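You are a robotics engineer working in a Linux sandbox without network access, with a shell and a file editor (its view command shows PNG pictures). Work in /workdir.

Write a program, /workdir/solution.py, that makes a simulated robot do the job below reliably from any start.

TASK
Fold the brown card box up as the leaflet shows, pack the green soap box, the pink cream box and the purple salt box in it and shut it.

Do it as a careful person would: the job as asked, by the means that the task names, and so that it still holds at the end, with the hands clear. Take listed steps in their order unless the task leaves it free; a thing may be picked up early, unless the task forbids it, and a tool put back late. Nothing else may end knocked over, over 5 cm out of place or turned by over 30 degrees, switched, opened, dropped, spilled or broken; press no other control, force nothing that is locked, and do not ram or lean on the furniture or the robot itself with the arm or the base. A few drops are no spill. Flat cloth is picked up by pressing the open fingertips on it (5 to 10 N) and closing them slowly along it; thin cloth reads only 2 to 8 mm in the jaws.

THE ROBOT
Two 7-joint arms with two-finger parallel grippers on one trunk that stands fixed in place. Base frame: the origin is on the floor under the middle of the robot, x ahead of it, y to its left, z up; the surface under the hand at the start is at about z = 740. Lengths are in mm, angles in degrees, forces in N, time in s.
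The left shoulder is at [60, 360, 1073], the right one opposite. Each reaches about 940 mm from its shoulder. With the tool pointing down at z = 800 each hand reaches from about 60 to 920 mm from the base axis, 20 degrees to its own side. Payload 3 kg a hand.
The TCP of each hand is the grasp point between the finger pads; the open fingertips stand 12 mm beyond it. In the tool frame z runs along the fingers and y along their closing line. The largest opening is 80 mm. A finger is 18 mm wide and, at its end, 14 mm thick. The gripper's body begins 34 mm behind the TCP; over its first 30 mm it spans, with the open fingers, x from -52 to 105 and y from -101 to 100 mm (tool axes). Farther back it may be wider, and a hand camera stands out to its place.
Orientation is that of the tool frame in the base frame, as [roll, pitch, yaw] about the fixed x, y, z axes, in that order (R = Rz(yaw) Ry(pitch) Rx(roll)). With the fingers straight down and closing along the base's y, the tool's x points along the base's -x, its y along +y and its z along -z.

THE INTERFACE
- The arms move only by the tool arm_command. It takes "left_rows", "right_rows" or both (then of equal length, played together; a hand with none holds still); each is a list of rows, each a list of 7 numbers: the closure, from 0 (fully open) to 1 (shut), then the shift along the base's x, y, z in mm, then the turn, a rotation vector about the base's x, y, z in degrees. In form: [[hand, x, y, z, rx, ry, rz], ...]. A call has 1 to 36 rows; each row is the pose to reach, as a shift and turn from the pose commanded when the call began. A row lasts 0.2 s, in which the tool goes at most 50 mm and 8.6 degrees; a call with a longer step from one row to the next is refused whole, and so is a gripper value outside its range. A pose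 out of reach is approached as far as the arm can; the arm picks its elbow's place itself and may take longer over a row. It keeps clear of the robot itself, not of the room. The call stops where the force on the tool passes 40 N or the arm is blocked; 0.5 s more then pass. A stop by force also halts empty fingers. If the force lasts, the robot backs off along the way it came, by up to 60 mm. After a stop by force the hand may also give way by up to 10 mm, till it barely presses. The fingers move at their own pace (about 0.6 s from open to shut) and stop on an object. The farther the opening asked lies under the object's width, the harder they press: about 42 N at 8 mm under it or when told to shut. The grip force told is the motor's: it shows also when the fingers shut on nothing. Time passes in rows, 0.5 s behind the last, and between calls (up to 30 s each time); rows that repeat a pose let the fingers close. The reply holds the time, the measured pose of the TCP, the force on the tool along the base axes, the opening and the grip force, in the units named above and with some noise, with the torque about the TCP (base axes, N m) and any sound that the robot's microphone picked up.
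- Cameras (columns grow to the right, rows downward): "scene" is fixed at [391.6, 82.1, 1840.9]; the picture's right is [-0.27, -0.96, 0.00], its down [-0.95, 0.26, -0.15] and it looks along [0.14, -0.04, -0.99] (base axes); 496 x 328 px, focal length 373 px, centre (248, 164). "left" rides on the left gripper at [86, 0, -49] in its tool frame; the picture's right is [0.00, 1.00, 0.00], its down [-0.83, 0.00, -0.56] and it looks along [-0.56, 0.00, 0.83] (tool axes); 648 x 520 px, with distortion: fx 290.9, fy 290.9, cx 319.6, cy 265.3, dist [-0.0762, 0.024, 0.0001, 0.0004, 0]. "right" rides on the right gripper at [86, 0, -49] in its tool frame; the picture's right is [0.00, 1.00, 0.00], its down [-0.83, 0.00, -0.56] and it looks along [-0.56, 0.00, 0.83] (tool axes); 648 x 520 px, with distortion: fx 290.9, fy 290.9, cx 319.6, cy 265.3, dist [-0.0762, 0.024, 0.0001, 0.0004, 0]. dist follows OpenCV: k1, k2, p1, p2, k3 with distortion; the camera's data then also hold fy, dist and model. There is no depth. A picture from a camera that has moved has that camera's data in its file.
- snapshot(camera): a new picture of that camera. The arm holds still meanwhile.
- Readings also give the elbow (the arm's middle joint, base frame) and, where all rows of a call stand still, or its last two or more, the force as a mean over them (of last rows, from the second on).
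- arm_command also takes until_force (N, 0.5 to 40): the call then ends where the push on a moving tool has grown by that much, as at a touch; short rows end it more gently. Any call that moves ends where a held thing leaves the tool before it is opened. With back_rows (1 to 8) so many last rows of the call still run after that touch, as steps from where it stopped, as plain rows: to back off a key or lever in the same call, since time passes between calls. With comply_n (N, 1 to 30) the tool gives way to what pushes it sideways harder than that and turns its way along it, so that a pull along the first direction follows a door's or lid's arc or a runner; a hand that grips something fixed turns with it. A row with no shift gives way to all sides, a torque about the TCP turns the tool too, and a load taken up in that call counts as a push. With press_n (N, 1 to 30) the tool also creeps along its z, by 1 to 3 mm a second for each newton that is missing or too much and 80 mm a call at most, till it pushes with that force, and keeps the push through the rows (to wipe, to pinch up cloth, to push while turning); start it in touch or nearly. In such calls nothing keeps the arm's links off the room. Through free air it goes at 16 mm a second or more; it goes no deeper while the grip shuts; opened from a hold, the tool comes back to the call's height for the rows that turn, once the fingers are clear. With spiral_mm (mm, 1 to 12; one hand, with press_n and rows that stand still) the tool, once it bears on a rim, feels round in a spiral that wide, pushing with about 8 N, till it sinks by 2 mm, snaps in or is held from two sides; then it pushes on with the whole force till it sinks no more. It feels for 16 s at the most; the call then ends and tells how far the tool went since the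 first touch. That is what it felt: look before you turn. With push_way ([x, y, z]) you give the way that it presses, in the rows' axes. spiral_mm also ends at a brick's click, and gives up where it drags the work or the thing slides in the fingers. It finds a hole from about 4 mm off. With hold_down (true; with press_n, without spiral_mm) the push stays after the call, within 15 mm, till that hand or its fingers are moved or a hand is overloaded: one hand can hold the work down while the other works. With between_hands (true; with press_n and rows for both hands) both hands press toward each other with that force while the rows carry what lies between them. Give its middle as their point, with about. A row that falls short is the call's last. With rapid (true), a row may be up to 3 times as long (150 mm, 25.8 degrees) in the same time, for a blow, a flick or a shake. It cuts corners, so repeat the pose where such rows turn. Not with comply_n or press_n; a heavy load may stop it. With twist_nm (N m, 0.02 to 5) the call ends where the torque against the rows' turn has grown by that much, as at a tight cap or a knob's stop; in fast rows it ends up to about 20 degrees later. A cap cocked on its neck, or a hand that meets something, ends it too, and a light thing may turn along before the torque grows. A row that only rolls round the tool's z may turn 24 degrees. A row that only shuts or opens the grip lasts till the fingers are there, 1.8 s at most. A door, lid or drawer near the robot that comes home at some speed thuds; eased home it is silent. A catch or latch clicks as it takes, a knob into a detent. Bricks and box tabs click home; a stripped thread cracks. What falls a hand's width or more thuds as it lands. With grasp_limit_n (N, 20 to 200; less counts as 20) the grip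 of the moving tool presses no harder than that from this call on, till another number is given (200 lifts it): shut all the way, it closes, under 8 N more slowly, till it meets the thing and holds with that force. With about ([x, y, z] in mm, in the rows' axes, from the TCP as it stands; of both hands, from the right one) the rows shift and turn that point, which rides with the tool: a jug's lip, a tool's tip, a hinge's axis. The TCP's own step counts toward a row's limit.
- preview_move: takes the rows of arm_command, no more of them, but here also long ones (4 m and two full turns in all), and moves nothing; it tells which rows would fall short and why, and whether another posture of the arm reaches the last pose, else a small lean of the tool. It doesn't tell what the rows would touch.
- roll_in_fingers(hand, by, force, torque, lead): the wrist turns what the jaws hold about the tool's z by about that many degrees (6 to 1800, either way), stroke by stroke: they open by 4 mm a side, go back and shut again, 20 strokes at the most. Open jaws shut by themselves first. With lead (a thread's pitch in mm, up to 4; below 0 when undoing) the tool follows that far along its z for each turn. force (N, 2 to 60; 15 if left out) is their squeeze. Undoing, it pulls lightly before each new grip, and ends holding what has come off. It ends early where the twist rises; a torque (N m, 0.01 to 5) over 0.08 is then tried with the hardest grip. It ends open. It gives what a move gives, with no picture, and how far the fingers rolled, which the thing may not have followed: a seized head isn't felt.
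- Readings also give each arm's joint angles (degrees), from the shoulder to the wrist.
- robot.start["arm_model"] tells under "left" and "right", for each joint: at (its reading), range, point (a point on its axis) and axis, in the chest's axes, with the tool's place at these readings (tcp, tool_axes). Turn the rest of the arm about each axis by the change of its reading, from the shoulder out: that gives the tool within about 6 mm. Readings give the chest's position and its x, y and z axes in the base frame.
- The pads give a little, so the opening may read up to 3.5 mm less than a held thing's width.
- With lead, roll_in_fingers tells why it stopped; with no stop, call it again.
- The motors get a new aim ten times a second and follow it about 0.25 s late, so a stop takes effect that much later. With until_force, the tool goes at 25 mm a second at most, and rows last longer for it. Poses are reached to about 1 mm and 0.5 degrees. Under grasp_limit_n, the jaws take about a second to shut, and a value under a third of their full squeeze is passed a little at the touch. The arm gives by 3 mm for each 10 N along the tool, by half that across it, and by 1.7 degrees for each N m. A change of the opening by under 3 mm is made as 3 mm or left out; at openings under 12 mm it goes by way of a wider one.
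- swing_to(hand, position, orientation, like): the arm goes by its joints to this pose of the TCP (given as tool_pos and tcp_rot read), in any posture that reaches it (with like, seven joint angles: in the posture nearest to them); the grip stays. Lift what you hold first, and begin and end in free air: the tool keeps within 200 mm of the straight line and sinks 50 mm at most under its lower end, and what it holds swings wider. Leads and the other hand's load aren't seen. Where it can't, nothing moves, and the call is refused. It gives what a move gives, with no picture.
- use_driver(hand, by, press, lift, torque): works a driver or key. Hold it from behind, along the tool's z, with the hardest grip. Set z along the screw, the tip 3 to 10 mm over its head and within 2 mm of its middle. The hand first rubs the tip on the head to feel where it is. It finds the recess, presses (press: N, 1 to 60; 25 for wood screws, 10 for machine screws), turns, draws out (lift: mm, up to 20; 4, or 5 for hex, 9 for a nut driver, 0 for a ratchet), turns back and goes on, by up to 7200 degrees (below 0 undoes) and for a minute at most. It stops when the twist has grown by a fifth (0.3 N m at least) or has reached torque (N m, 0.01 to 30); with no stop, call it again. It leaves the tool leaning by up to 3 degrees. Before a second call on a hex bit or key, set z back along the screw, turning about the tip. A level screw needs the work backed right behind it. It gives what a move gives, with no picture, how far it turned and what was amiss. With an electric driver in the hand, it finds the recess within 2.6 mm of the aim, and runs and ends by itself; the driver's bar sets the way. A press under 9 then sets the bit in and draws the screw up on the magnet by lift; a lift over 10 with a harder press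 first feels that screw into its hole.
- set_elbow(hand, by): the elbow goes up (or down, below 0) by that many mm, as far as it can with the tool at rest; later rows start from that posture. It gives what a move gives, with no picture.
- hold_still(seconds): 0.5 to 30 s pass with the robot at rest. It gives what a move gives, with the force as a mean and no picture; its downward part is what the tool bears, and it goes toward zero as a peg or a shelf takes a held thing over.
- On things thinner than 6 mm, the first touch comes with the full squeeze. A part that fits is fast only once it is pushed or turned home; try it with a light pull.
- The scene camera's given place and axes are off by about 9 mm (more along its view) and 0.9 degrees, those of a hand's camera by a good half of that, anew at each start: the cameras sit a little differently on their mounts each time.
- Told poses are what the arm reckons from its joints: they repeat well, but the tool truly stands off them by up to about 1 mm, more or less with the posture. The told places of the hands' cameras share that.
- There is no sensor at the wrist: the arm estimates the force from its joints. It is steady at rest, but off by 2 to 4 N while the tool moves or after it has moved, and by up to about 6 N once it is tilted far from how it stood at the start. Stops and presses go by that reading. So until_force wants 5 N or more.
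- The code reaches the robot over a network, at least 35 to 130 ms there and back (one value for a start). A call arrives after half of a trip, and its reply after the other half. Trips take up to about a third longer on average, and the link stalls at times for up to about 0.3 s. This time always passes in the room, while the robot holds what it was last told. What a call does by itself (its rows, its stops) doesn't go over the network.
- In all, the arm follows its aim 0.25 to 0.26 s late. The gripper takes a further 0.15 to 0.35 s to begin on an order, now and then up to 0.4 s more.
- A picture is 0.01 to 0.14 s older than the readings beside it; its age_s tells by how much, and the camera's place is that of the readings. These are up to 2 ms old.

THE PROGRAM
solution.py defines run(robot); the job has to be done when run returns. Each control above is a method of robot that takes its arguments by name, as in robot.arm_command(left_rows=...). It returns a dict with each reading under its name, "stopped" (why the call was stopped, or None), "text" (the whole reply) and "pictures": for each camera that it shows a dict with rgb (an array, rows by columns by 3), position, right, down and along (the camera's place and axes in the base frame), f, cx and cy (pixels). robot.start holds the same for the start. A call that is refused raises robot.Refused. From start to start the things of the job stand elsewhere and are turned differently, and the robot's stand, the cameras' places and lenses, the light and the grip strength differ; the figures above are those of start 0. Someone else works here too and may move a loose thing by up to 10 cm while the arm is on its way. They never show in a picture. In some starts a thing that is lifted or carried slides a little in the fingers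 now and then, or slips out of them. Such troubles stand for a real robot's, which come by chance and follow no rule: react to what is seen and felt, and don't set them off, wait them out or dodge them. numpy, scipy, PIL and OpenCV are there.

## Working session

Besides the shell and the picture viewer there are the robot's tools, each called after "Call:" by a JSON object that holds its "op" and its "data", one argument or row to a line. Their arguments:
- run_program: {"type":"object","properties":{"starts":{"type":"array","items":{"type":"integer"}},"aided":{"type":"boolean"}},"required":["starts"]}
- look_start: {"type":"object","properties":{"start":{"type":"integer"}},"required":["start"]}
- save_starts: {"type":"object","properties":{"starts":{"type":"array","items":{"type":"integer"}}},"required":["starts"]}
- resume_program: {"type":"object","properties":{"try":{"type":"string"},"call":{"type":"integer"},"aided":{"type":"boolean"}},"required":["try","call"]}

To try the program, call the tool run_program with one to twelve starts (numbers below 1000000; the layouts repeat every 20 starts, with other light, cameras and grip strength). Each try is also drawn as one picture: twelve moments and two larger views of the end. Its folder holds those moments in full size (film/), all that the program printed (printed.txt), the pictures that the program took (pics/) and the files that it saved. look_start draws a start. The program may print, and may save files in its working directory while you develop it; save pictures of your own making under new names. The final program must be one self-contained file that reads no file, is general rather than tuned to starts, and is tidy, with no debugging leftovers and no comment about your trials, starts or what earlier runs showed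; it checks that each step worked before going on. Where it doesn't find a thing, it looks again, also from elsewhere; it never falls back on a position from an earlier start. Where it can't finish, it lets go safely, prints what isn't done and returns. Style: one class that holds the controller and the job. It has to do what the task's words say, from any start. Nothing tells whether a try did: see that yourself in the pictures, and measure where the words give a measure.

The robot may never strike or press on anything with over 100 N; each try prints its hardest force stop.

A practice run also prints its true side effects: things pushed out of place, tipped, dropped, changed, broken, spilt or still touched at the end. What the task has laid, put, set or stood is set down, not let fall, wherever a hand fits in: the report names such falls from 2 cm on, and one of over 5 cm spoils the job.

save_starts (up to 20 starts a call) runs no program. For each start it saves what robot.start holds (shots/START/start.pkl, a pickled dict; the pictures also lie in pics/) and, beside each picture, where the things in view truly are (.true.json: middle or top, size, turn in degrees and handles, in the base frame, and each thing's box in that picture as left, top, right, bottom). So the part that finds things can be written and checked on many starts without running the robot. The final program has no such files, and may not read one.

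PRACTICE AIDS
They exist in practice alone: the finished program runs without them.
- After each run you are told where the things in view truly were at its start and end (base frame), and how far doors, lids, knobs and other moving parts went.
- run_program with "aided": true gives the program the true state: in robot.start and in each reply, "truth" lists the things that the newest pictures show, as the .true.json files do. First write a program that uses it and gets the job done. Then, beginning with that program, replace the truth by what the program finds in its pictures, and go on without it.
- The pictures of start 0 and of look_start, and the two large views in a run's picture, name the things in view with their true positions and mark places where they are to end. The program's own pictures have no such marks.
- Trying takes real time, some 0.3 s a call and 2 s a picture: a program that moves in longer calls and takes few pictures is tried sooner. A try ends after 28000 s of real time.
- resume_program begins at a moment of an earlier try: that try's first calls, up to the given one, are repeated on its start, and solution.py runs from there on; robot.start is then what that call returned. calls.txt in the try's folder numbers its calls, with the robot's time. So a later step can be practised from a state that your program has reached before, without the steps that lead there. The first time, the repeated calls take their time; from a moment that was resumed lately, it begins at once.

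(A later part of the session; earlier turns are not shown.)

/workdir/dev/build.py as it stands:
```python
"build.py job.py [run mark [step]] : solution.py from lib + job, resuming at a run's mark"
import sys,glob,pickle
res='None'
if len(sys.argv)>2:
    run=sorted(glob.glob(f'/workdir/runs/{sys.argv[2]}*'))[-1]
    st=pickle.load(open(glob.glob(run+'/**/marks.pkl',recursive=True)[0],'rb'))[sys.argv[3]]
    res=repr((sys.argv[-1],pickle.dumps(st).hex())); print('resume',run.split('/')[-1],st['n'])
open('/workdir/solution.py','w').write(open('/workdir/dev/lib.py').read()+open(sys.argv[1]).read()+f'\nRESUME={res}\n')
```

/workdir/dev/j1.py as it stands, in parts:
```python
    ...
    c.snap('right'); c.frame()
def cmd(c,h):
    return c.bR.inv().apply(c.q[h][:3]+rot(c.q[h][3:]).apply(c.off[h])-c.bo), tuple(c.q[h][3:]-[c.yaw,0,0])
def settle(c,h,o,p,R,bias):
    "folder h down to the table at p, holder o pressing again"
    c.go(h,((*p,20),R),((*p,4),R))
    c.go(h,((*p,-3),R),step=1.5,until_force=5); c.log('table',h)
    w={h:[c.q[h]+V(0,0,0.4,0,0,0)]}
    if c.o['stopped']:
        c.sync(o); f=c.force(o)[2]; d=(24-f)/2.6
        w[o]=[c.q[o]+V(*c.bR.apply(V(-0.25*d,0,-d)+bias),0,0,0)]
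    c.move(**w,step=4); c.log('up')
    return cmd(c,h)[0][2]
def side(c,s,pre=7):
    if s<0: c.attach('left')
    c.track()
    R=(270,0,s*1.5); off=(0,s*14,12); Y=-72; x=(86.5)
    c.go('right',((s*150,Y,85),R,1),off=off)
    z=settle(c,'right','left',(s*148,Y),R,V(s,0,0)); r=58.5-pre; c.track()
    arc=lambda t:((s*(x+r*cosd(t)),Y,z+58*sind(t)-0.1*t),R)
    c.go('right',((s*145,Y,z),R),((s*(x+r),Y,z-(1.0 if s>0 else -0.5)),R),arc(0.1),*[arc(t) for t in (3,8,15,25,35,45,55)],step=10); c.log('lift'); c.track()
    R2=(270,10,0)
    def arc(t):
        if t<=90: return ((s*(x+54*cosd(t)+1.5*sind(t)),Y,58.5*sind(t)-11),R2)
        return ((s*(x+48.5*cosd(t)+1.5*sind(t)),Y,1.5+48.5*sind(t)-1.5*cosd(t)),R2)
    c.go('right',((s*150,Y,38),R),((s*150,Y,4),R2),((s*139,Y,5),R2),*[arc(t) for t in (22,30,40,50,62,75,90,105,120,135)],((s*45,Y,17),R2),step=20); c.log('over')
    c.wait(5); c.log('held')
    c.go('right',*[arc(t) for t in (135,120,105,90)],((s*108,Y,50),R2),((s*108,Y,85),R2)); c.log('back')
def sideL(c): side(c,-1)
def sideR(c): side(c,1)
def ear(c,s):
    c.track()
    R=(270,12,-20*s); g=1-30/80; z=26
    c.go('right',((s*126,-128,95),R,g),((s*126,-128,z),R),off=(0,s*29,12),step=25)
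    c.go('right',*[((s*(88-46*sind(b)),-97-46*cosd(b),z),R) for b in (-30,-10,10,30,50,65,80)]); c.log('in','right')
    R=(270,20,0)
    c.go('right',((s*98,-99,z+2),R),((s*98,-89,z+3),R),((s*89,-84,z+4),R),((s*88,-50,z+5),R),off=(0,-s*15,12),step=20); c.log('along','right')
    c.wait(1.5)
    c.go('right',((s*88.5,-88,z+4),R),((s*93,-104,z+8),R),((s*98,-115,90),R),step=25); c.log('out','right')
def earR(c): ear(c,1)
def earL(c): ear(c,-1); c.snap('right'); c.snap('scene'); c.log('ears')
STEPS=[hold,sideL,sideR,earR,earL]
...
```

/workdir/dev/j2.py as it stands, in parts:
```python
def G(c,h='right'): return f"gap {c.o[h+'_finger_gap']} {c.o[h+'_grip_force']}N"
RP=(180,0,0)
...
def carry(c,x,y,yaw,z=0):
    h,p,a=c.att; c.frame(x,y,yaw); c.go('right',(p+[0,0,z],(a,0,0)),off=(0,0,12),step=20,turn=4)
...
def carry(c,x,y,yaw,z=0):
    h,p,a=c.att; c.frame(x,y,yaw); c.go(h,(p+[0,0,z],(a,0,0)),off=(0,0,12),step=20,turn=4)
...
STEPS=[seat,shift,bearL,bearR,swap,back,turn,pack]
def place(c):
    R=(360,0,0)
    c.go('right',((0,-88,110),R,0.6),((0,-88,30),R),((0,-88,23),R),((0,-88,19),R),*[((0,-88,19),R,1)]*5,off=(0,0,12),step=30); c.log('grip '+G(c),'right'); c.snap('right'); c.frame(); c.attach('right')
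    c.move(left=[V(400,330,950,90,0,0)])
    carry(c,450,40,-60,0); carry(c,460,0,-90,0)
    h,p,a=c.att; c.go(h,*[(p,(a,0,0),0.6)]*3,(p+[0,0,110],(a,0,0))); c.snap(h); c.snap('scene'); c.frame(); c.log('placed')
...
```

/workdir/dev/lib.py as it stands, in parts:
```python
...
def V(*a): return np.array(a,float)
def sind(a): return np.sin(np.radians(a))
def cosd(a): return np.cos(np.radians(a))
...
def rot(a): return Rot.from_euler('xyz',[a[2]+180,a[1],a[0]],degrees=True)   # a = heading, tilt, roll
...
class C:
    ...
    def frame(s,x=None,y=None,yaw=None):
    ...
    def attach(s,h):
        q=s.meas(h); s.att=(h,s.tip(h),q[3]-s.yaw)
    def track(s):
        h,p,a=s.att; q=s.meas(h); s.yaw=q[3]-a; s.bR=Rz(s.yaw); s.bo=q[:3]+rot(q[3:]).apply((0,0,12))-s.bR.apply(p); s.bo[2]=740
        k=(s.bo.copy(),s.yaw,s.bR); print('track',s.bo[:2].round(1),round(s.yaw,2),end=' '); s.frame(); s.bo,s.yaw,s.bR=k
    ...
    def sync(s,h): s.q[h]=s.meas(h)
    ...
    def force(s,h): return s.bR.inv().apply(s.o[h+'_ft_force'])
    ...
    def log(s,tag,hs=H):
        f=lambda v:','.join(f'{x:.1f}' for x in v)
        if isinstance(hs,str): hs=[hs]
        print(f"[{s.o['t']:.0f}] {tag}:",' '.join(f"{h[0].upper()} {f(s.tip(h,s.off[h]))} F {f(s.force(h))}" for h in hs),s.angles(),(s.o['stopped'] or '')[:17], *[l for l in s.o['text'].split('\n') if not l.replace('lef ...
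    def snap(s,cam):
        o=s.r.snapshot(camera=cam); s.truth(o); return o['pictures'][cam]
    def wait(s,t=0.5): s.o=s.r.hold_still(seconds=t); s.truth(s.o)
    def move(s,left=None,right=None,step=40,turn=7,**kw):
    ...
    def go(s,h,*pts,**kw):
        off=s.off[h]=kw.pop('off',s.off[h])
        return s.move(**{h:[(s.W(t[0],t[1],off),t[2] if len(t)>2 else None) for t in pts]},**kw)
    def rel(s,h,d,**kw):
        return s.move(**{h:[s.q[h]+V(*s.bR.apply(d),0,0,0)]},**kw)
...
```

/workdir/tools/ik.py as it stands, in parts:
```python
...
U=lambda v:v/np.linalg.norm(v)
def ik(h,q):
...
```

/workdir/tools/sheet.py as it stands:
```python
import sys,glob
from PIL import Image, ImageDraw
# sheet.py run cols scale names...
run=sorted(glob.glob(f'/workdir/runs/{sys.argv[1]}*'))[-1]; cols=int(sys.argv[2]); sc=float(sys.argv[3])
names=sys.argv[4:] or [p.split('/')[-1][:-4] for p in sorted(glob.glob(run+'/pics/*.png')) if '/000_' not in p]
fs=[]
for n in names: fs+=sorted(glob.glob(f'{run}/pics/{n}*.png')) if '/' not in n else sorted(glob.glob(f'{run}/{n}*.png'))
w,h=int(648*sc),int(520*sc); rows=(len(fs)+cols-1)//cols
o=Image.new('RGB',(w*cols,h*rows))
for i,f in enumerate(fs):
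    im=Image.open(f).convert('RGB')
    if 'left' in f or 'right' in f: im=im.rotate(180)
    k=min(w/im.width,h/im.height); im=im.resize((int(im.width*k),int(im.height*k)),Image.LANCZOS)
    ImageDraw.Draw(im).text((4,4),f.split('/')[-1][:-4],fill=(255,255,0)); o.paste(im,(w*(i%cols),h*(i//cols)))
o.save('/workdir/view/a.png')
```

Call:
{"op": "resume_program", "data": {
  "try": "038_start8",
  "call": 120,
  "aided": true
}}

```text
start 8: the program ran to its end; ended at 283 s after 45 calls; force stops 0; side effects: post box left dust is still touched; picture: runs/040_start8/film.png
truly, at the start (base frame, mm): brown card box middle [519.0, 142.0, 741.0], turned 1.0 degrees; green soap box middle [564.0, -214.0, 751.0], turned -152.0 degrees; brown card box inside top [519.0, 144.0, 743.0], turned 1.0 degrees; pink cream box middle [545.0, -302.0, 751.0], turned -11.0 degrees; purple salt box middle [765.0, -258.0, 751.0], turned -108.0 degrees; brown card box back wall middle [517.0, 263.0, 741.0], turned to -0.0 degrees (shut 90.0, open 0.0); brown card box right side middle [635.0, 144.0, 741.0], turned to -0.0 degrees (shut 90.0, open 0.0); brown card box right back ear middle [632.0, 262.0, 741.0], turned to 0.0 degrees (shut 90.0, open 0.0); brown card box left side middle [403.0, 140.0, 741.0], turned to -0.0 degrees (shut 90.0, open 0.0); brown card box front wall middle [521.0, 22.0, 741.0], turned to -0.0 degrees (shut 90.0, open 0.0); brown card box left back ear middle [401.0, 258.0, 741.0], turned to 0.0 degrees (shut 90.0, open 0.0); brown card box right front ear middle [636.0, 27.0, 741.0], turned to -0.0 degrees (shut 90.0, open 0.0); brown card box inner wall middle [522.0, -43.0, 741.0], turned to -0.0 degrees (shut 90.0, open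 0.0); brown card box wall top middle [521.0, -11.0, 741.0], turned to -0.0 degrees (shut 90.0, open 0.0); brown card box left front ear middle [405.0, 23.0, 741.0], turned to -0.0 degrees (shut 90.0, open 0.0); brown card box lid middle [515.0, 379.0, 741.0], turned to 0.0 degrees (shut 90.0, open 0.0)
truly, at the end (base frame, mm): brown card box middle [339.0, 72.0, 582.0], turned -89.0 degrees; green soap box middle [325.0, 111.0, 569.0], turned 124.0 degrees; brown card box inside top [338.0, 72.0, 584.0], turned -89.0 degrees; pink cream box middle [323.0, 81.0, 515.0], turned -89.0 degrees; purple salt box middle [326.0, 43.0, 562.0], turned 124.0 degrees; brown card box left lid wing middle [391.0, 146.0, 822.0], turned to 68.7 degrees (shut 90.0, open 0.0); brown card box lid middle [409.0, 57.0, 802.0], turned to -7.9 degrees (shut 90.0, open 0.0); brown card box right lid wing middle [401.0, -44.0, 804.0], turned to 37.4 degrees (shut 90.0, open 0.0); brown card box lid flap middle [465.0, 51.0, 898.0], turned to 0.1 degrees (shut 90.0, open 0.0); brown card box back wall middle [355.0, 64.0, 700.0], turned to -19.3 degrees (shut 90.0, open 0.0); brown card box left back ear middle [313.0, 123.0, 674.0], turned to 93.6 degrees (shut 90.0, open 0.0); brown card box right back ear middle [315.0, 8.0, 668.0], turned to 89.2 degrees (shut 90.0, open 0.0); brown card box left side middle [309.0, 158.0, 590.0], turned to 89.2 degrees (shut 90.0, open 0.0); brown card box right side middle [312.0, -15.0, 577.0], turned to 89.1 degrees (shut 90.0, open 0.0); brown card box inner wall middle [305.0, 78.0, 499.0], turned to 92.3 degrees (shut 90.0, open 0.0)
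truly, parts that move: brown card box back wall turns from 90 (shut) to 0 (open) degrees: -0 at the start, -24.4 to 40.6 on the way, -19.3 at the end; brown card box right side turns from 90 (shut) to 0 (open) degrees: -0 at the start, -0 to 89.9 on the way, 89.1 at the end; brown card box right back ear turns from 90 (shut) to 0 (open) degrees: 0 at the start, 0 to 89.3 on the way, 89.2 at the end; brown card box left side turns from 90 (shut) to 0 (open) degrees: -0 at the start, -0 to 89.2 on the way, 89.2 at the end; brown card box front wall turns from 90 (shut) to 0 (open) degrees: -0 at the start, -0 to 89.6 on the way, 89.6 at the end; brown card box left back ear turns from 90 (shut) to 0 (open) degrees: 0 at the start, 0 to 93.7 on the way, 93.6 at the end; brown card box right front ear turns from 90 (shut) to 0 (open) degrees: -0 at the start, -0 to 89.6 on the way, 89.6 at the end; brown card box inner wall turns from 90 (shut) to 0 (open) degrees: -0 at the start, -0 to 92.3 on the way, 92.3 at the end
t0 
[241] lift gap 44.4 18.9N: R 283.8,-79.0,109.7 F -1.0,1.4,-0.4  
[244] over gap 44.4 19.0N: R 33.9,25.4,23.5 F -0.4,0.1,-0.7  
[246] down gap 44.4 18.7N: R 34.5,25.4,15.2 F 0.8,1.1,2.7  
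[248] off gap 49.6 0.1N: R 34.5,24.3,119.3 F -0.8,-0.1,-1.2  box=491,105,741 y-35 t0 
purple salt box [35.7 25.7 14. ] -89.33346130511535
frame 491.2 104.8 -34.6
--- place (call 136)
[254] grip gap 9.2 23.7N: R 0.4,-88.1,19.0 F 1.5,1.0,-0.5  IW=91 box=492,105,741 y-35 t0 
frame 491.8 105.2 -34.6
frame 460.4 0.6 -89.74
[263] placed: L -329.5,-60.7,190.5 F 0.7,-0.5,1.7 R 0.6,-89.3,128.9 F -0.4,0.5,-0.2  WT=88 box=460,1,741 y-90 t0 
--- wings (call 144)
[267] beside: L -147.9,248.8,50.4 F -0.9,1.1,2.5 R 149.2,250.7,57.4 F -1.1,0.8,0.7  
[269] bent: L -138.1,232.8,88.3 F -20.9,2.2,1.1 R 137.4,233.4,94.0 F 20.4,-0.4,-2.0  BW=36 LID=-6 LW=2 RW=2 box=459,3,746 y-91 t4 
[271] folded: L -91.3,218.5,108.3 F -7.7,1.0,1.1 R 92.6,221.7,115.3 F 4.4,0.8,-0.3  BW=41 LID=-3 LW=76 RW=75 box=446,3,743 y-91 t1 
[272] carry 45 12: L -91.7,158.1,146.4 F -8.9,1.6,0.1 R 92.7,159.6,154.1 F 7.2,1.4,-1.1  BW=36 LID=-5 LW=68 RW=66 box=402,4,748 y-91 t14 
[25.8, 23.4, -5.2, 117.1, 47.5, 43.5, -113.9]
[272] seen: L -91.7,158.1,146.4 F -8.9,1.6,0.1 R 92.7,159.6,154.1 F 7.2,1.4,-1.1  box=402,4,747 y-91 t15 
[274] carry 58 30: L -91.8,84.7,152.2 F -10.4,-0.9,1.3 R 92.7,88.2,160.2 F 8.9,0.4,-0.3  BW=1 LID=-0 LW=65 RW=64 box=351,1,714 y-90 t45 
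[25.8, 13.9, -2.0, 131.1, 54.4, 39.4, -119.1]
[274] seen: L -91.8,84.7,152.2 F -10.4,-0.9,1.3 R 92.7,88.2,160.2 F 8.9,0.4,-0.3  
[276] carry 72 45: L -91.6,24.3,127.7 F -10.1,1.2,-0.7 R 92.9,26.8,135.4 F 7.8,1.6,0.3  BW=-24 LID=-11 box=352,1,656 y-91 t82 
[26.9, 10.5, 1.5, 140.7, 63.1, 33.4, -125.7]
[276] seen: L -91.6,24.3,127.7 F -10.1,1.2,-0.7 R 92.9,26.8,135.4 F 7.8,1.6,0.3  
[277] carry 85 55: L -92.1,-12.7,91.1 F -8.7,-0.1,1.0 R 91.6,-10.5,99.2 F 7.1,1.2,-0.2  BW=-23 LW=69 RW=68 box=329,1,610 y-90 t85 
[29.4, 12.5, 4.4, 144.8, 68.1, 25.5, -127.9]
[277] seen: L -92.1,-12.7,91.1 F -8.7,-0.1,1.0 R 91.6,-10.5,99.2 F 7.1,1.2,-0.2  box=330,1,610 y-90 t85 
[278] carry 90 65: L -91.6,-24.5,62.2 F -9.6,0.1,1.0 R 91.5,-22.0,69.9 F 7.8,0.5,-0.3  BW=-21 LID=-9 LW=71 RW=70 box=335,2,573 y-90 t88 
[30.5, 16.6, 6.0, 144.4, 70.8, 20.8, -130.0]
[278] seen: L -91.6,-24.5,62.2 F -9.6,0.1,1.0 R 91.5,-22.0,69.9 F 7.8,0.5,-0.3  
[283] free: L -149.0,-24.6,82.0 F 0.3,0.3,-1.0 R 149.9,-23.0,89.7 F -1.5,0.0,0.1  BW=-19 LID=-8 LW=69 RW=37 box=339,72,582 y-89 t87 
--- end (call 165)
```

```bash
cd /workdir; ls runs/040*/pics | grep png; python3 tools/sheet.py 040 3 0.9 146 148 149 150 152 154
```

```text
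159_right.png
161_scene.png
162_right.png
163_scene.png
164_right.png
165_scene.png
166_right.png
174_right.png
175_scene.png
176_right.png
178_right.png
184_right.png
185_scene.png
188_scene.png
190_scene.png
191_right.png
193_scene.png
195_scene.png
197_scene.png
199_scene.png
201_scene.png
204_scene.png
205_left.png
206_right.pngTraceback (most recent call last):
    fh = fp.fileno()
         ^^^^^^^^^
AttributeError: '_idat' object has no attribute 'fileno'

During handling of the above exception, another exception occurred:

Traceback (most recent call last):
  File "/workdir/tools/sheet.py", line 15, in <module>
    o.save('/workdir/view/a.png')
    ~~~~~~^^^^^^^^^^^^^^^^^^^^^^^
ValueError: cannot write empty image
```

View /workdir/view/a.png

```bash
cd /workdir; python3 tools/sheet.py 040 3 0.95 185 188 190 191 193 195
```

```text
(no output)
```

View /workdir/view/a.png

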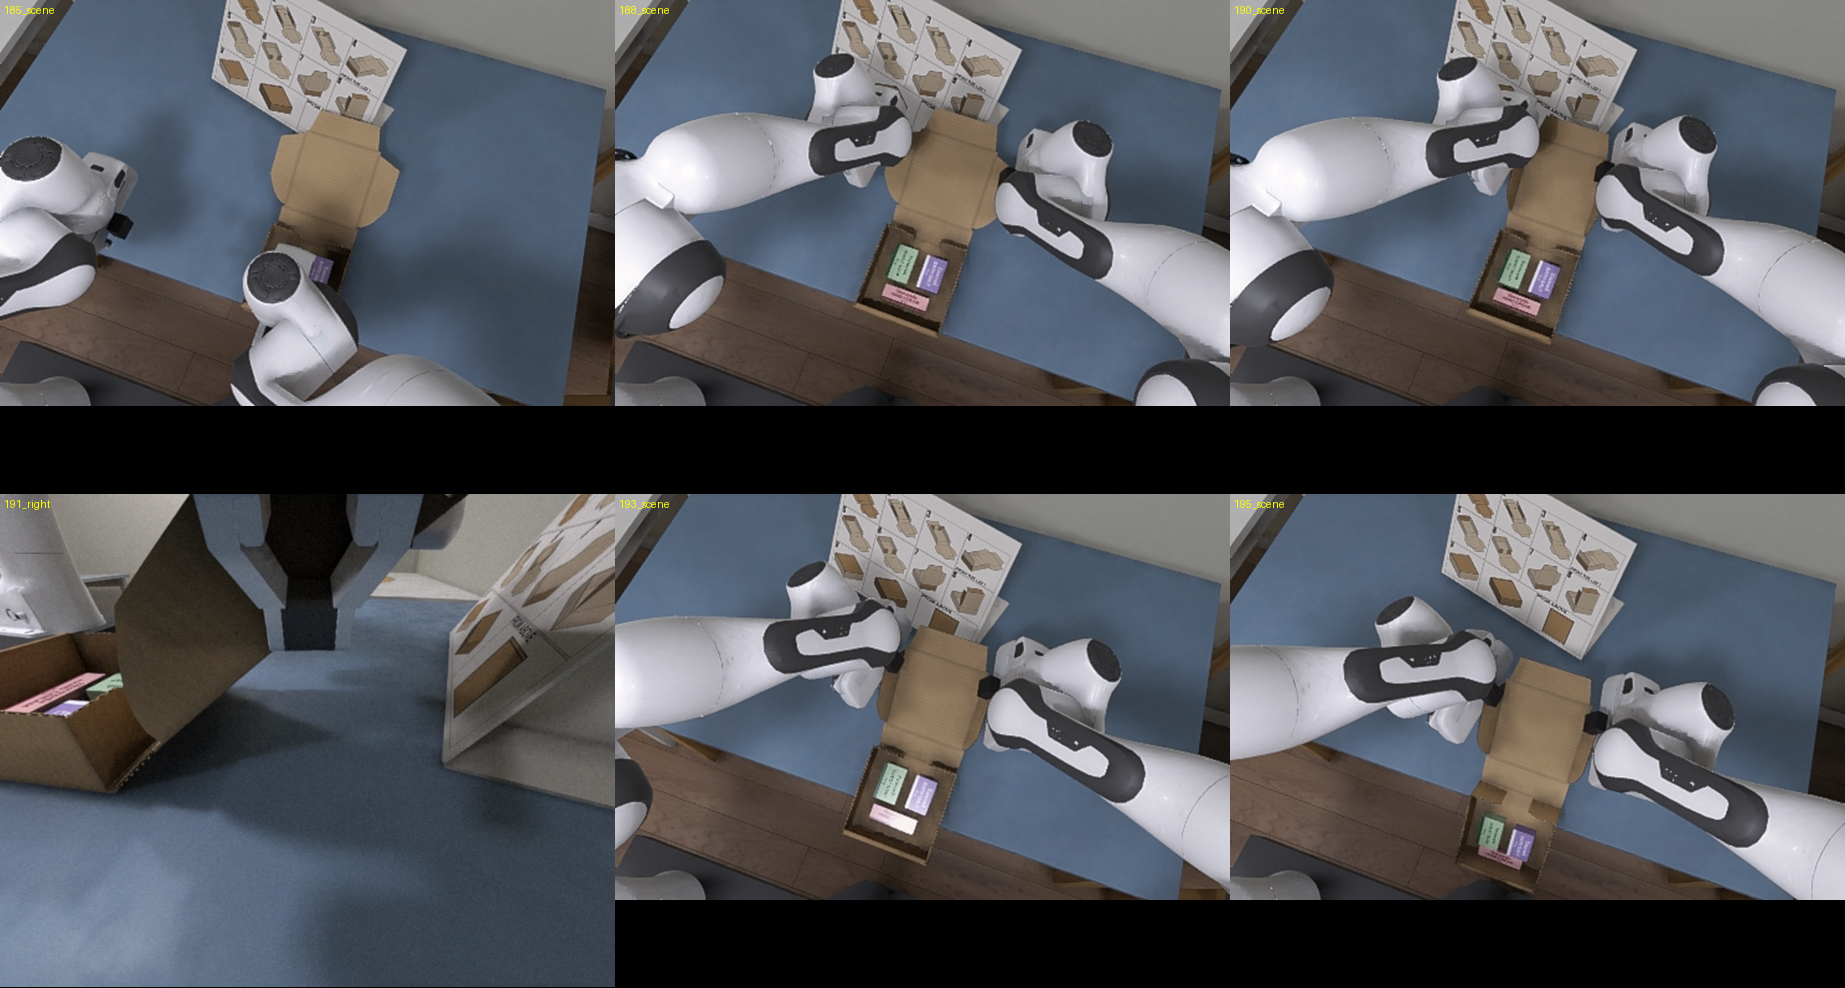

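```bash
cd /workdir
python3 - <<'E'
s=open('dev/j2.py').read()
a=s.index('def place(c):')
s=s[:a]+'''def cmd(c,h):
    return c.bR.inv().apply(c.q[h][:3]+rot(c.q[h][3:]).apply(c.off[h])-c.bo), tuple(c.q[h][3:]-[c.yaw,0,0])
def settle(c,h,o,p,R,bias):
    c.go(h,((*p,20),R),((*p,4),R))
    c.go(h,((*p,-3),R),step=1.5,until_force=5); c.log('table',h)
    w={h:[c.q[h]+V(0,0,0.4,0,0,0)]}
    if c.o['stopped']:
        c.sync(o); f=c.force(o)[2]; d=(24-f)/2.6
        w[o]=[c.q[o]+V(*c.bR.apply(V(0,0,-d)+bias),0,0,0)]
    c.move(**w,step=4); c.log('up')
    return cmd(c,h)[0][2]
def place(c):
    c.wait(); c.sync('left'); c.sync('right'); R=RP
    c.go('right',((0,-88,110),R,0.6),((0,-88,30),R),((0,-88,23),R),((0,-88,19),R),*[((0,-88,19),R,1)]*5,off=(0,0,12),step=30); c.log('grip '+G(c),'right'); c.snap('right'); c.frame(); c.attach('right')
    c.move(left=[V(450,380,950,90,0,0)])
    carry(c,545,-130,0,0)
    h,p,a=c.att; c.go(h,*[(p,(a,0,0),0.6)]*3,(p+[0,0,110],(a,0,0))); c.snap(h); c.snap('scene'); c.frame(); c.log('placed')
def holdlid(c):
    R=(270,0,0)
    c.go('right',((0,150,130),R,0.05),((0,154,50),R),((0,160,22),R),((0,163,8),R),step=25)
    c.go('right',((0,163,-2),R),step=2,until_force=8); c.log('touch')
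    c.rel('right',(0,0,-6),step=3); c.snap('right'); c.snap('left'); c.log('press'); c.frame(); c.attach('right')
def wing(c,s,pre=7):
    c.track()
    R=(90,8,-s*1.5); off=(0,-s*14,12); Y=286; x=81.7; w=51.3
    c.go('left',((s*140,Y,85),R,1),off=off)
    z=settle(c,'left','right',(s*136,Y),R,V(s,0,0)); r=w-pre; c.track()
    arc=lambda t:((s*(x+r*cosd(t)),Y,z+w*sind(t)-0.1*t),R)
    c.go('left',((s*133,Y,z),R),((s*(x+r),Y,z-1.0),R),arc(0.1),*[arc(t) for t in (3,8,15,25,35,45,55)],step=10); c.log('lift'); c.track()
    R2=(90,10,0)
    def arc(t):
        if t<=90: return ((s*(x+(w-4.5)*cosd(t)+1.5*sind(t)),Y,w*sind(t)-11),R2)
        return ((s*(x+(w-10)*cosd(t)+1.5*sind(t)),Y,1.5+(w-10)*sind(t)-1.5*cosd(t)),R2)
    c.go('left',((s*138,Y,34),R),((s*138,Y,4),R2)); c.log('off')
    c.go('left',((s*128,Y,5),R2),*[arc(t) for t in (24,32,40,50,62,75,90,105,120,135,150,165)],step=20); c.log('over')
    c.wait(4); c.log('held')
    c.go('left',*[arc(t) for t in (150,135,120,105,90)],((s*100,Y,45),R2),((s*100,Y,85),R2)); c.snap('left'); c.log('back')
def wingL(c): wing(c,-1)
def wingR(c): wing(c,1)
def flap(c,pre=7):
    c.track()
    R=(180,0,-1.5); off=(0,-14,12); x=323; w=48
    c.go('left',((0,380,100),(135,0,0),1),((0,376,60),R),off=off)
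    z=settle(c,'left','right',(0,374),R,V(0,1,0)); r=w-pre; c.track()
    arc=lambda t:((0,x+r*cosd(t),z+w*sind(t)-0.1*t),R)
    c.go('left',((0,371,z),R),((0,x+r,z-1.0),R),arc(0.1),*[arc(t) for t in (3,8,15,25,35,45,55)],step=10); c.log('lift'); c.track()
    R2=(180,0,0)
    def arc(t):
        if t<=90: return ((0,x+(w-4.5)*cosd(t)+1.5*sind(t),w*sind(t)-11),R2)
        return ((0,x+(w-10)*cosd(t)+1.5*sind(t),1.5+(w-10)*sind(t)-1.5*cosd(t)),R2)
    c.go('left',((0,376,34),R),((0,376,4),R2)); c.log('off')
    c.go('left',((0,366,5),R2),*[arc(t) for t in (25,32,40,50,62,75,90,105)],step=20); c.log('over')
    c.wait(2); c.log('held')
    c.go('left',*[arc(t) for t in (90,70,50)],((0,375,30),R2),((0,375,85),R2)); c.snap('left'); c.log('back')
    c.rel('right',(0,-5,30),step=8); c.rel('right',(0,-30,100)); c.snap('right'); c.snap('scene'); c.log('free')
STEPS+=[place,holdlid,wingL,wingR,flap]
'''
open('dev/j2.py','w').write(s)
E
python3 dev/build.py dev/j2.py 040 place
```

```text
resume 040_start8 136
```

Call:
{"op": "resume_program", "data": {
  "try": "040_start8",
  "call": 136,
  "aided": true
}}

```text
start 8: the program ran to its end; ended at 294 s after 25 calls; force stops 1, the hardest at 40 N; side effects: post box lid is still touched; picture: runs/041_start8/film.png
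truly, at the start (base frame, mm): brown card box middle [519.0, 142.0, 741.0], turned 1.0 degrees; green soap box middle [564.0, -214.0, 751.0], turned -152.0 degrees; brown card box inside top [519.0, 144.0, 743.0], turned 1.0 degrees; pink cream box middle [545.0, -302.0, 751.0], turned -11.0 degrees; purple salt box middle [765.0, -258.0, 751.0], turned -108.0 degrees; brown card box back wall middle [517.0, 263.0, 741.0], turned to -0.0 degrees (shut 90.0, open 0.0); brown card box right side middle [635.0, 144.0, 741.0], turned to -0.0 degrees (shut 90.0, open 0.0); brown card box right back ear middle [632.0, 262.0, 741.0], turned to 0.0 degrees (shut 90.0, open 0.0); brown card box left side middle [403.0, 140.0, 741.0], turned to -0.0 degrees (shut 90.0, open 0.0); brown card box front wall middle [521.0, 22.0, 741.0], turned to -0.0 degrees (shut 90.0, open 0.0); brown card box left back ear middle [401.0, 258.0, 741.0], turned to 0.0 degrees (shut 90.0, open 0.0); brown card box right front ear middle [636.0, 27.0, 741.0], turned to -0.0 degrees (shut 90.0, open 0.0); brown card box inner wall middle [522.0, -43.0, 741.0], turned to -0.0 degrees (shut 90.0, open 0.0); brown card box wall top middle [521.0, -11.0, 741.0], turned to -0.0 degrees (shut 90.0, open 0.0); brown card box left front ear middle [405.0, 23.0, 741.0], turned to -0.0 degrees (shut 90.0, open 0.0); brown card box lid middle [515.0, 379.0, 741.0], turned to 0.0 degrees (shut 90.0, open 0.0)
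truly, at the end (base frame, mm): brown card box middle [546.0, -130.0, 741.0], turned -1.0 degrees; purple salt box middle [581.0, -105.0, 754.0], turned -91.0 degrees; brown card box back wall middle [548.0, -9.0, 741.0], turned to 0.0 degrees (shut 90.0, open 0.0); brown card box lid middle [550.0, 107.0, 741.0], turned to -0.0 degrees (shut 90.0, open 0.0); brown card box right back ear middle [605.0, -42.0, 771.0], turned to 89.3 degrees (shut 90.0, open 0.0); brown card box left back ear middle [490.0, -42.0, 771.0], turned to 93.7 degrees (shut 90.0, open 0.0); brown card box left lid wing middle [471.0, 112.0, 764.0], turned to 95.9 degrees (shut 90.0, open 0.0); brown card box right lid wing middle [655.0, 108.0, 742.0], turned to 0.5 degrees (shut 90.0, open 0.0); brown card box lid flap middle [552.0, 217.0, 742.0], turned to 0.1 degrees (shut 90.0, open 0.0); brown card box right side middle [632.0, -131.0, 771.0], turned to 89.1 degrees (shut 90.0, open 0.0); brown card box left side middle [459.0, -128.0, 771.0], turned to 89.2 degrees (shut 90.0, open 0.0); leaflet middle [909.0, 150.0, 873.0], turned -106.0 degrees
truly, parts that move: brown card box back wall turns from 90 (shut) to 0 (open) degrees: -0 at the start, -0.1 to 29.7 on the way, 0 at the end; brown card box right side turns from 90 (shut) to 0 (open) degrees: -0 at the start, -0 to 89.9 on the way, 89.1 at the end; brown card box right back ear turns from 90 (shut) to 0 (open) degrees: 0 at the start, 0 to 89.3 on the way, 89.3 at the end; brown card box left side turns from 90 (shut) to 0 (open) degrees: -0 at the start, -0 to 89.2 on the way, 89.2 at the end; brown card box front wall turns from 90 (shut) to 0 (open) degrees: -0 at the start, -0 to 89.6 on the way, 89.5 at the end; brown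 card box left back ear turns from 90 (shut) to 0 (open) degrees: 0 at the start, 0 to 93.7 on the way, 93.7 at the end; brown card box right front ear turns from 90 (shut) to 0 (open) degrees: -0 at the start, -0 to 89.6 on the way, 89.6 at the end; brown card box inner wall turns from 90 (shut) to 0 (open) degrees: -0 at the start, -0 to 91.4 on the way, 91.3 at the end
--- place (call 137)
[257] grip gap 9.2 23.9N: R -0.6,-87.5,20.0 F -0.3,0.3,0.1  IW=91 box=492,106,741 y-35 t0 
frame 492.0 105.6 -34.77
frame 545.6 -130.0 -0.13
[264] placed: L -96.4,510.0,197.5 F 0.1,-1.4,0.7 R -1.3,-88.2,130.1 F 0.7,1.6,-2.1  WT=88 box=546,-130,741 y0 t0 
--- holdlid (call 145)
[271] touch: L -96.5,510.1,197.5 F 0.8,-1.1,1.2 R 0.0,163.4,3.2 F 0.4,0.2,0.3  BW=0 LID=-0 stopped in row 5 
[272] press: L -96.8,510.0,197.7 F 0.8,-1.3,1.2 R 0.0,163.4,3.0 F -4.2,-4.0,13.8  
frame 545.7 -129.9 -0.04
--- wingL (call 150)
track [ 545.7 -129.9] -0.04 frame 545.7 -129.9 -0.04
[277] table: L -134.8,286.9,1.5 F 0.2,-0.7,2.7  stopped in row 4 
[278] up: L -135.2,286.7,1.7 F 0.6,-1.1,1.4 R 0.3,163.5,2.9 F -3.4,-4.4,19.5  
track [ 545.9 -129.7] -0.04 frame 545.7 -129.6 -0.21
[281] lift: L -110.5,287.0,37.8 F -8.9,3.0,3.7 R 2.4,164.0,3.1 F 2.1,-1.5,17.1  LW=44 box=546,-129,741 y-1 t0 
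track [ 545.9 -128.9] -0.84 frame 545.6 -128.6 -0.96
[282] off: L -138.4,285.5,3.8 F -0.1,-0.1,2.5 R 0.0,163.4,3.1 F 1.5,-1.1,17.5  LW=17 
[286] over: L -42.8,286.0,14.2 F -1.6,2.4,6.0 R 0.0,163.4,3.1 F 0.3,-1.5,19.0  LW=165 box=546,-129,742 y-1 t0 
[290] held: L -42.7,285.9,14.1 F -1.3,0.7,5.6 R 0.0,163.5,3.1 F 1.5,-1.8,17.4  
[292] back: L -100.9,285.9,84.7 F 2.1,0.0,1.9 R 0.0,163.5,3.1 F 2.0,-2.3,16.8  LW=96 
--- wingR (call 160)
track [ 546.6 -128.7] -0.54 frame 545.6 -128.6 -0.96
[294] !!: L 58.6,286.2,85.1 F 1.1,-0.3,1.8 R 0.7,163.2,3.3 F 0.1,-1.3,2.9  box=546,-130,741 y-1 t0 stopped in row 7  the left forearm leant on something, up to 27 N stops so far: 1, the hardest at 40 N
stopped in row 7 (right hand): the force on the tool passed its limit at 40 N (the readings are from after the stop); the commanded pose is now the measured one
```

```bash
cd /workdir; ls runs/041*/film; python3 tools/sheet.py 041 2 1.4 film/05 film/07 film/08 film/11
```

```text
00_233s.png
01_246s.png
02_246s.png
03_259s.png
04_259s.png
05_264s.png
06_264s.png
07_278s.png
08_278s.png
09_294s.png
10_294s.png
11_294s.png
```

View /workdir/view/a.png

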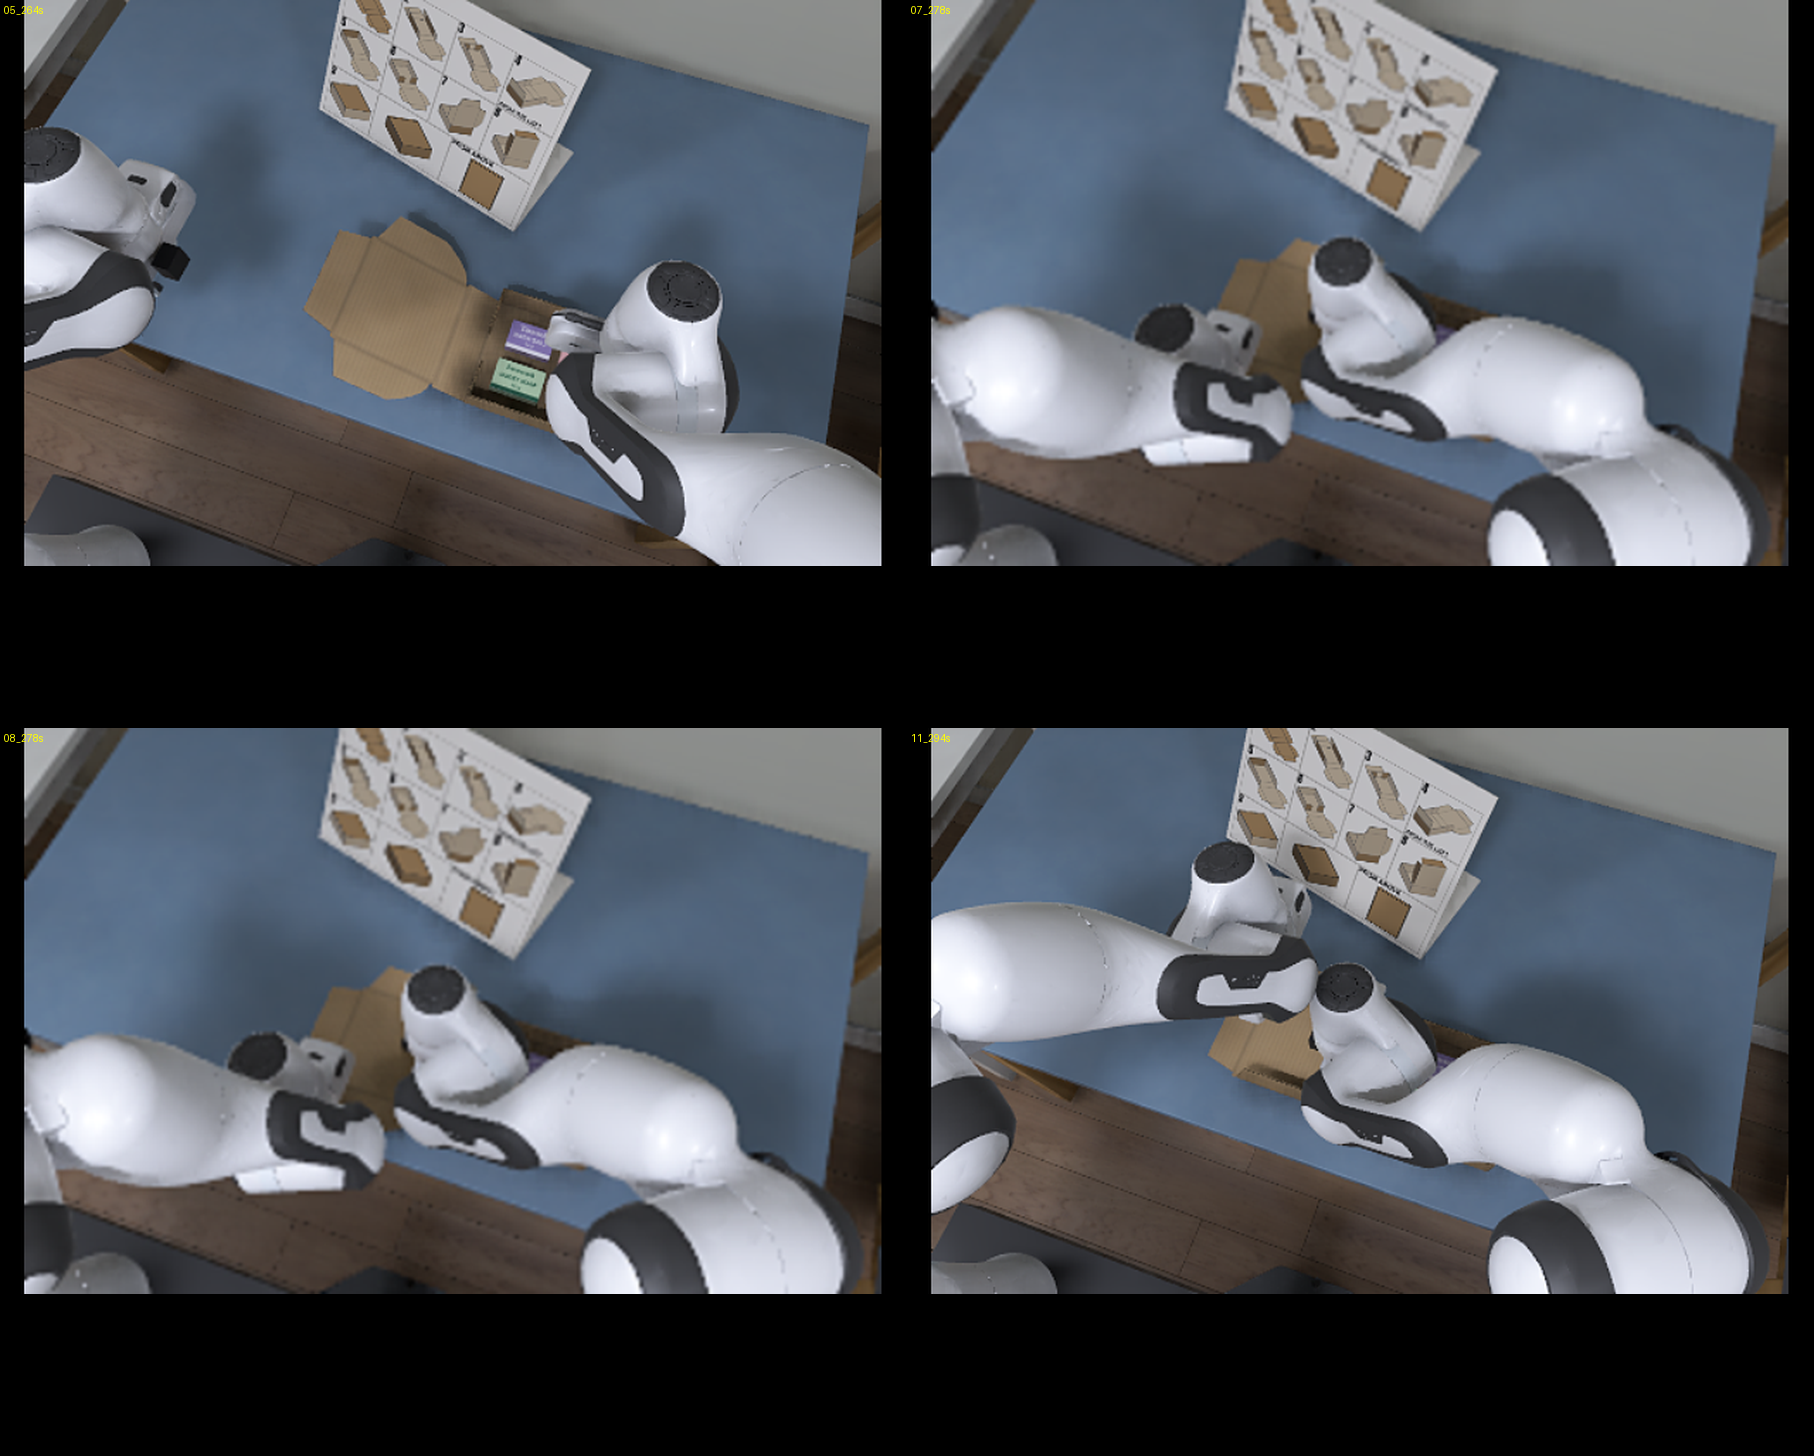

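```bash
cd /workdir; cat > tools/arms.py <<'E'
"sphere model of both arms from the analytic IK"
from ik import *
def W(b,p,a,off=(0,0,12)):
    a=np.array(a,float)+[b[2],0,0]; R=Rot.from_euler('z',b[2],degrees=True)
    return np.r_[np.array([b[0],b[1],740])+R.apply(p)-rot(a).apply(off),a]
def balls(h,q):
    k=ik(h,q); M=rot(q[3:]).as_matrix(); z=M[:,2]; P,Wr,E=k['P'],k['W'],k['E']
    r=U(P-Wr); n=np.cross(r,z); n*=np.sign(n[1]*(-1 if h=='left' else 1)+1e-9) if abs(n[1])>0.2 else np.sign(-n[0]); f=U(Wr-E)
    L=lambda a,b,rad,m=5:[(*(a+(b-a)*t),rad) for t in np.linspace(0,1,m)]
    T=q[:3]; y=M[:,1]; x=M[:,0]
    B=L(T-68*z-72*y,T-68*z+72*y,33,7)+L(T-130*z,P-45*z,46,6)+L(Wr,Wr+50*n,50,3)+L(Wr+88*n,Wr+65*n-170*f,46,6)+L(Wr-190*f,E,62,5)+[(*(T-70*z+87*x),30),(*(T-70*z-32*x),24)]
    return np.array(B),k
def gap(qL,qR):
    A,a=balls('left',qL); B,b=balls('right',qR)
    D=np.linalg.norm(A[:,None,:3]-B[None,:,:3],axis=2)-A[:,3:]-B[None,:,3]
    return D.min(),a,b
def show(tag,qL,qR):
    d,a,b=gap(qL,qR); return f"{tag} d={d:.0f} L{a['j4']:.0f}/{a['j6']:.0f} R{b['j4']:.0f}/{b['j6']:.0f}"
E
cat > /tmp/t.py <<'E'
import sys; sys.path.insert(0,'/workdir/tools')
from arms import *
b=(545,-130,0)
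print(show('hit',W(b,(58,286,85),(90,8,0),(0,-14,12)),W(b,(0,163,3),(270,0,0))))
print(show('near over',W(b,(-43,286,14),(90,10,0),(0,14,12)),W(b,(0,163,3),(270,0,0))))
for b in ((545,-130,0),(480,-200,0),(480,-200,-20),(480,-200,20)):
 for tl,tr in ((15,0),(22,0),(22,5)):
  print(b,tl,tr,[show('',W(b,(s*x,286,z),(90,tl,0),(0,-s*14,12)),W(b,(0,163,3),(270,tr,0))) for s,x,z in ((-1,136,1),(-1,83,40),(-1,43,14),(1,0,85),(1,43,14),(1,83,40),(1,136,1))])
b=(519,142,1)
print('phase1',[show('',W(b,(0,85,3),(180,-8,0)),W(b,(s*x,-72,z),(270,t,0),(0,s*14,12))) for s,x,z,t in ((-1,148,1,0),(-1,115,45,0),(-1,45,17,10),(1,0,85,0),(1,45,17,10),(1,115,45,0),(1,148,1,0))])
print('ears',[show('',W(b,(0,85,3),(180,-8,0)),W(b,(s*x,y,z),(270,t,r*s),(0,s*29,12))) for s in (-1,1) for x,y,z,t,r in ((42,-100,26,12,-20),(44,-50,31,20,0))])
print('roll',show('',W(b,(0,85,3),(180,-8,0)),W(b,(0,-59,66),(180,0,-35),(0,28,12))))
b=(500,115,-20)
print('bear',[show('',W(b,(s*x,y,z),(90,6,0)),W(b,(0,-86,15),(180,0,0))) for s in (-1,1) for x,y,z in ((55,57,29),(55,115,93))])
E
python3 /tmp/t.py
```

```text
hit d=1 L120/31 R108/30
near over d=-40 L140/13 R108/30
(545, -130, 0) 15 0 [' d=74 L134/-18 R108/30', ' d=-13 L146/15 R108/30', ' d=-23 L138/16 R108/30', ' d=25 L131/26 R108/30', ' d=-14 L120/24 R108/30', ' d=-5 L113/30 R108/30', ' d=16 L99/33 R108/30']
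(545, -130, 0) 22 0 [' d=87 L142/-22 R108/30', ' d=12 L145/20 R108/30', ' d=14 L137/21 R108/30', ' d=31 L131/29 R108/30', ' d=5 L119/27 R108/30', ' d=19 L113/32 R108/30', ' d=40 L99/35 R108/30']
(545, -130, 0) 22 5 [' d=94 L142/-22 R110/25', ' d=11 L145/20 R110/25', ' d=13 L137/21 R110/25', ' d=50 L131/29 R110/25', ' d=27 L119/27 R110/25', ' d=41 L113/32 R110/25', ' d=60 L99/35 R110/25']
(480, -200, 0) 15 0 [' d=71 L153/-15 R129/19', ' d=20 L127/-21 R129/19', ' d=27 L118/-23 R129/19', ' d=35 L138/21 R129/19', ' d=-10 L127/19 R129/19', ' d=-1 L121/24 R129/19', ' d=20 L109/26 R129/19']
(480, -200, 0) 22 0 [' d=87 L155/-25 R129/19', ' d=70 L137/-22 R129/19', ' d=62 L126/-23 R129/19', ' d=34 L137/23 R129/19', ' d=5 L126/22 R129/19', ' d=19 L121/26 R129/19', ' d=44 L109/28 R129/19']
(480, -200, 0) 22 5 [' d=86 L155/-25 R130/15', ' d=69 L137/-22 R130/15', ' d=67 L126/-23 R130/15', ' d=53 L137/23 R130/15', ' d=27 L126/22 R130/15', ' d=41 L121/26 R130/15', ' d=63 L109/28 R130/15']
(480, -200, -20) 15 0 [' d=-3 L141/17 R121/24', ' d=12 L135/23 R121/24', ' d=2 L126/24 R121/24', ' d=16 L115/37 R121/24', ' d=-16 L102/35 R121/24', ' d=-7 L93/42 R121/24', ' d=5 L73/47 R121/24']
(480, -200, -20) 22 0 [' d=21 L139/24 R121/24', ' d=36 L134/28 R121/24', ' d=25 L125/29 R121/24', ' d=29 L114/39 R121/24', ' d=6 L101/38 R121/24', ' d=19 L92/44 R121/24', ' d=27 L72/50 R121/24']
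(480, -200, -20) 22 5 [' d=21 L139/24 R123/18', ' d=36 L134/28 R123/18', ' d=35 L125/29 R123/18', ' d=49 L114/39 R123/18', ' d=28 L101/38 R123/18', ' d=41 L92/44 R123/18', ' d=50 L72/50 R123/18']
(480, -200, 20) 15 0 [' d=40 L161/-22 R138/14', ' d=26 L161/-13 R138/14', ' d=44 L157/-16 R138/14', ' d=10 L152/7 R138/14', ' d=53 L120/-18 R138/14', ' d=2 L140/9 R138/14', ' d=20 L131/11 R138/14']
(480, -200, 20) 22 0 [' d=62 L163/-35 R138/14', ' d=44 L164/-26 R138/14', ' d=62 L159/-28 R138/14', ' d=53 L140/-17 R138/14', ' d=62 L142/-19 R138/14', ' d=70 L124/-20 R138/14', ' d=87 L111/-22 R138/14']
(480, -200, 20) 22 5 [' d=58 L163/-35 R139/13', ' d=32 L164/-26 R139/13', ' d=45 L159/-28 R139/13', ' d=36 L140/-17 R139/13', ' d=67 L142/-19 R139/13', ' d=76 L124/-20 R139/13', ' d=94 L111/-22 R139/13']
phase1 [' d=31 L134/26 R130/18', ' d=13 L134/26 R128/25', ' d=34 L134/26 R121/18', ' d=9 L134/26 R107/39', ' d=-7 L134/26 R101/29', ' d=17 L134/26 R79/48', ' d=32 L134/26 R65/51']
ears [' d=56 L134/26 R127/-11', ' d=6 L134/26 R121/16', ' d=67 L134/26 R85/58', ' d=-2 L134/26 R98/28']
roll  d=45 L134/26 R116/27
bear [' d=7 L146/15 R121/25', ' d=73 L148/25 R121/25', ' d=-27 L125/25 R121/25', ' d=34 L126/33 R121/25']
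```

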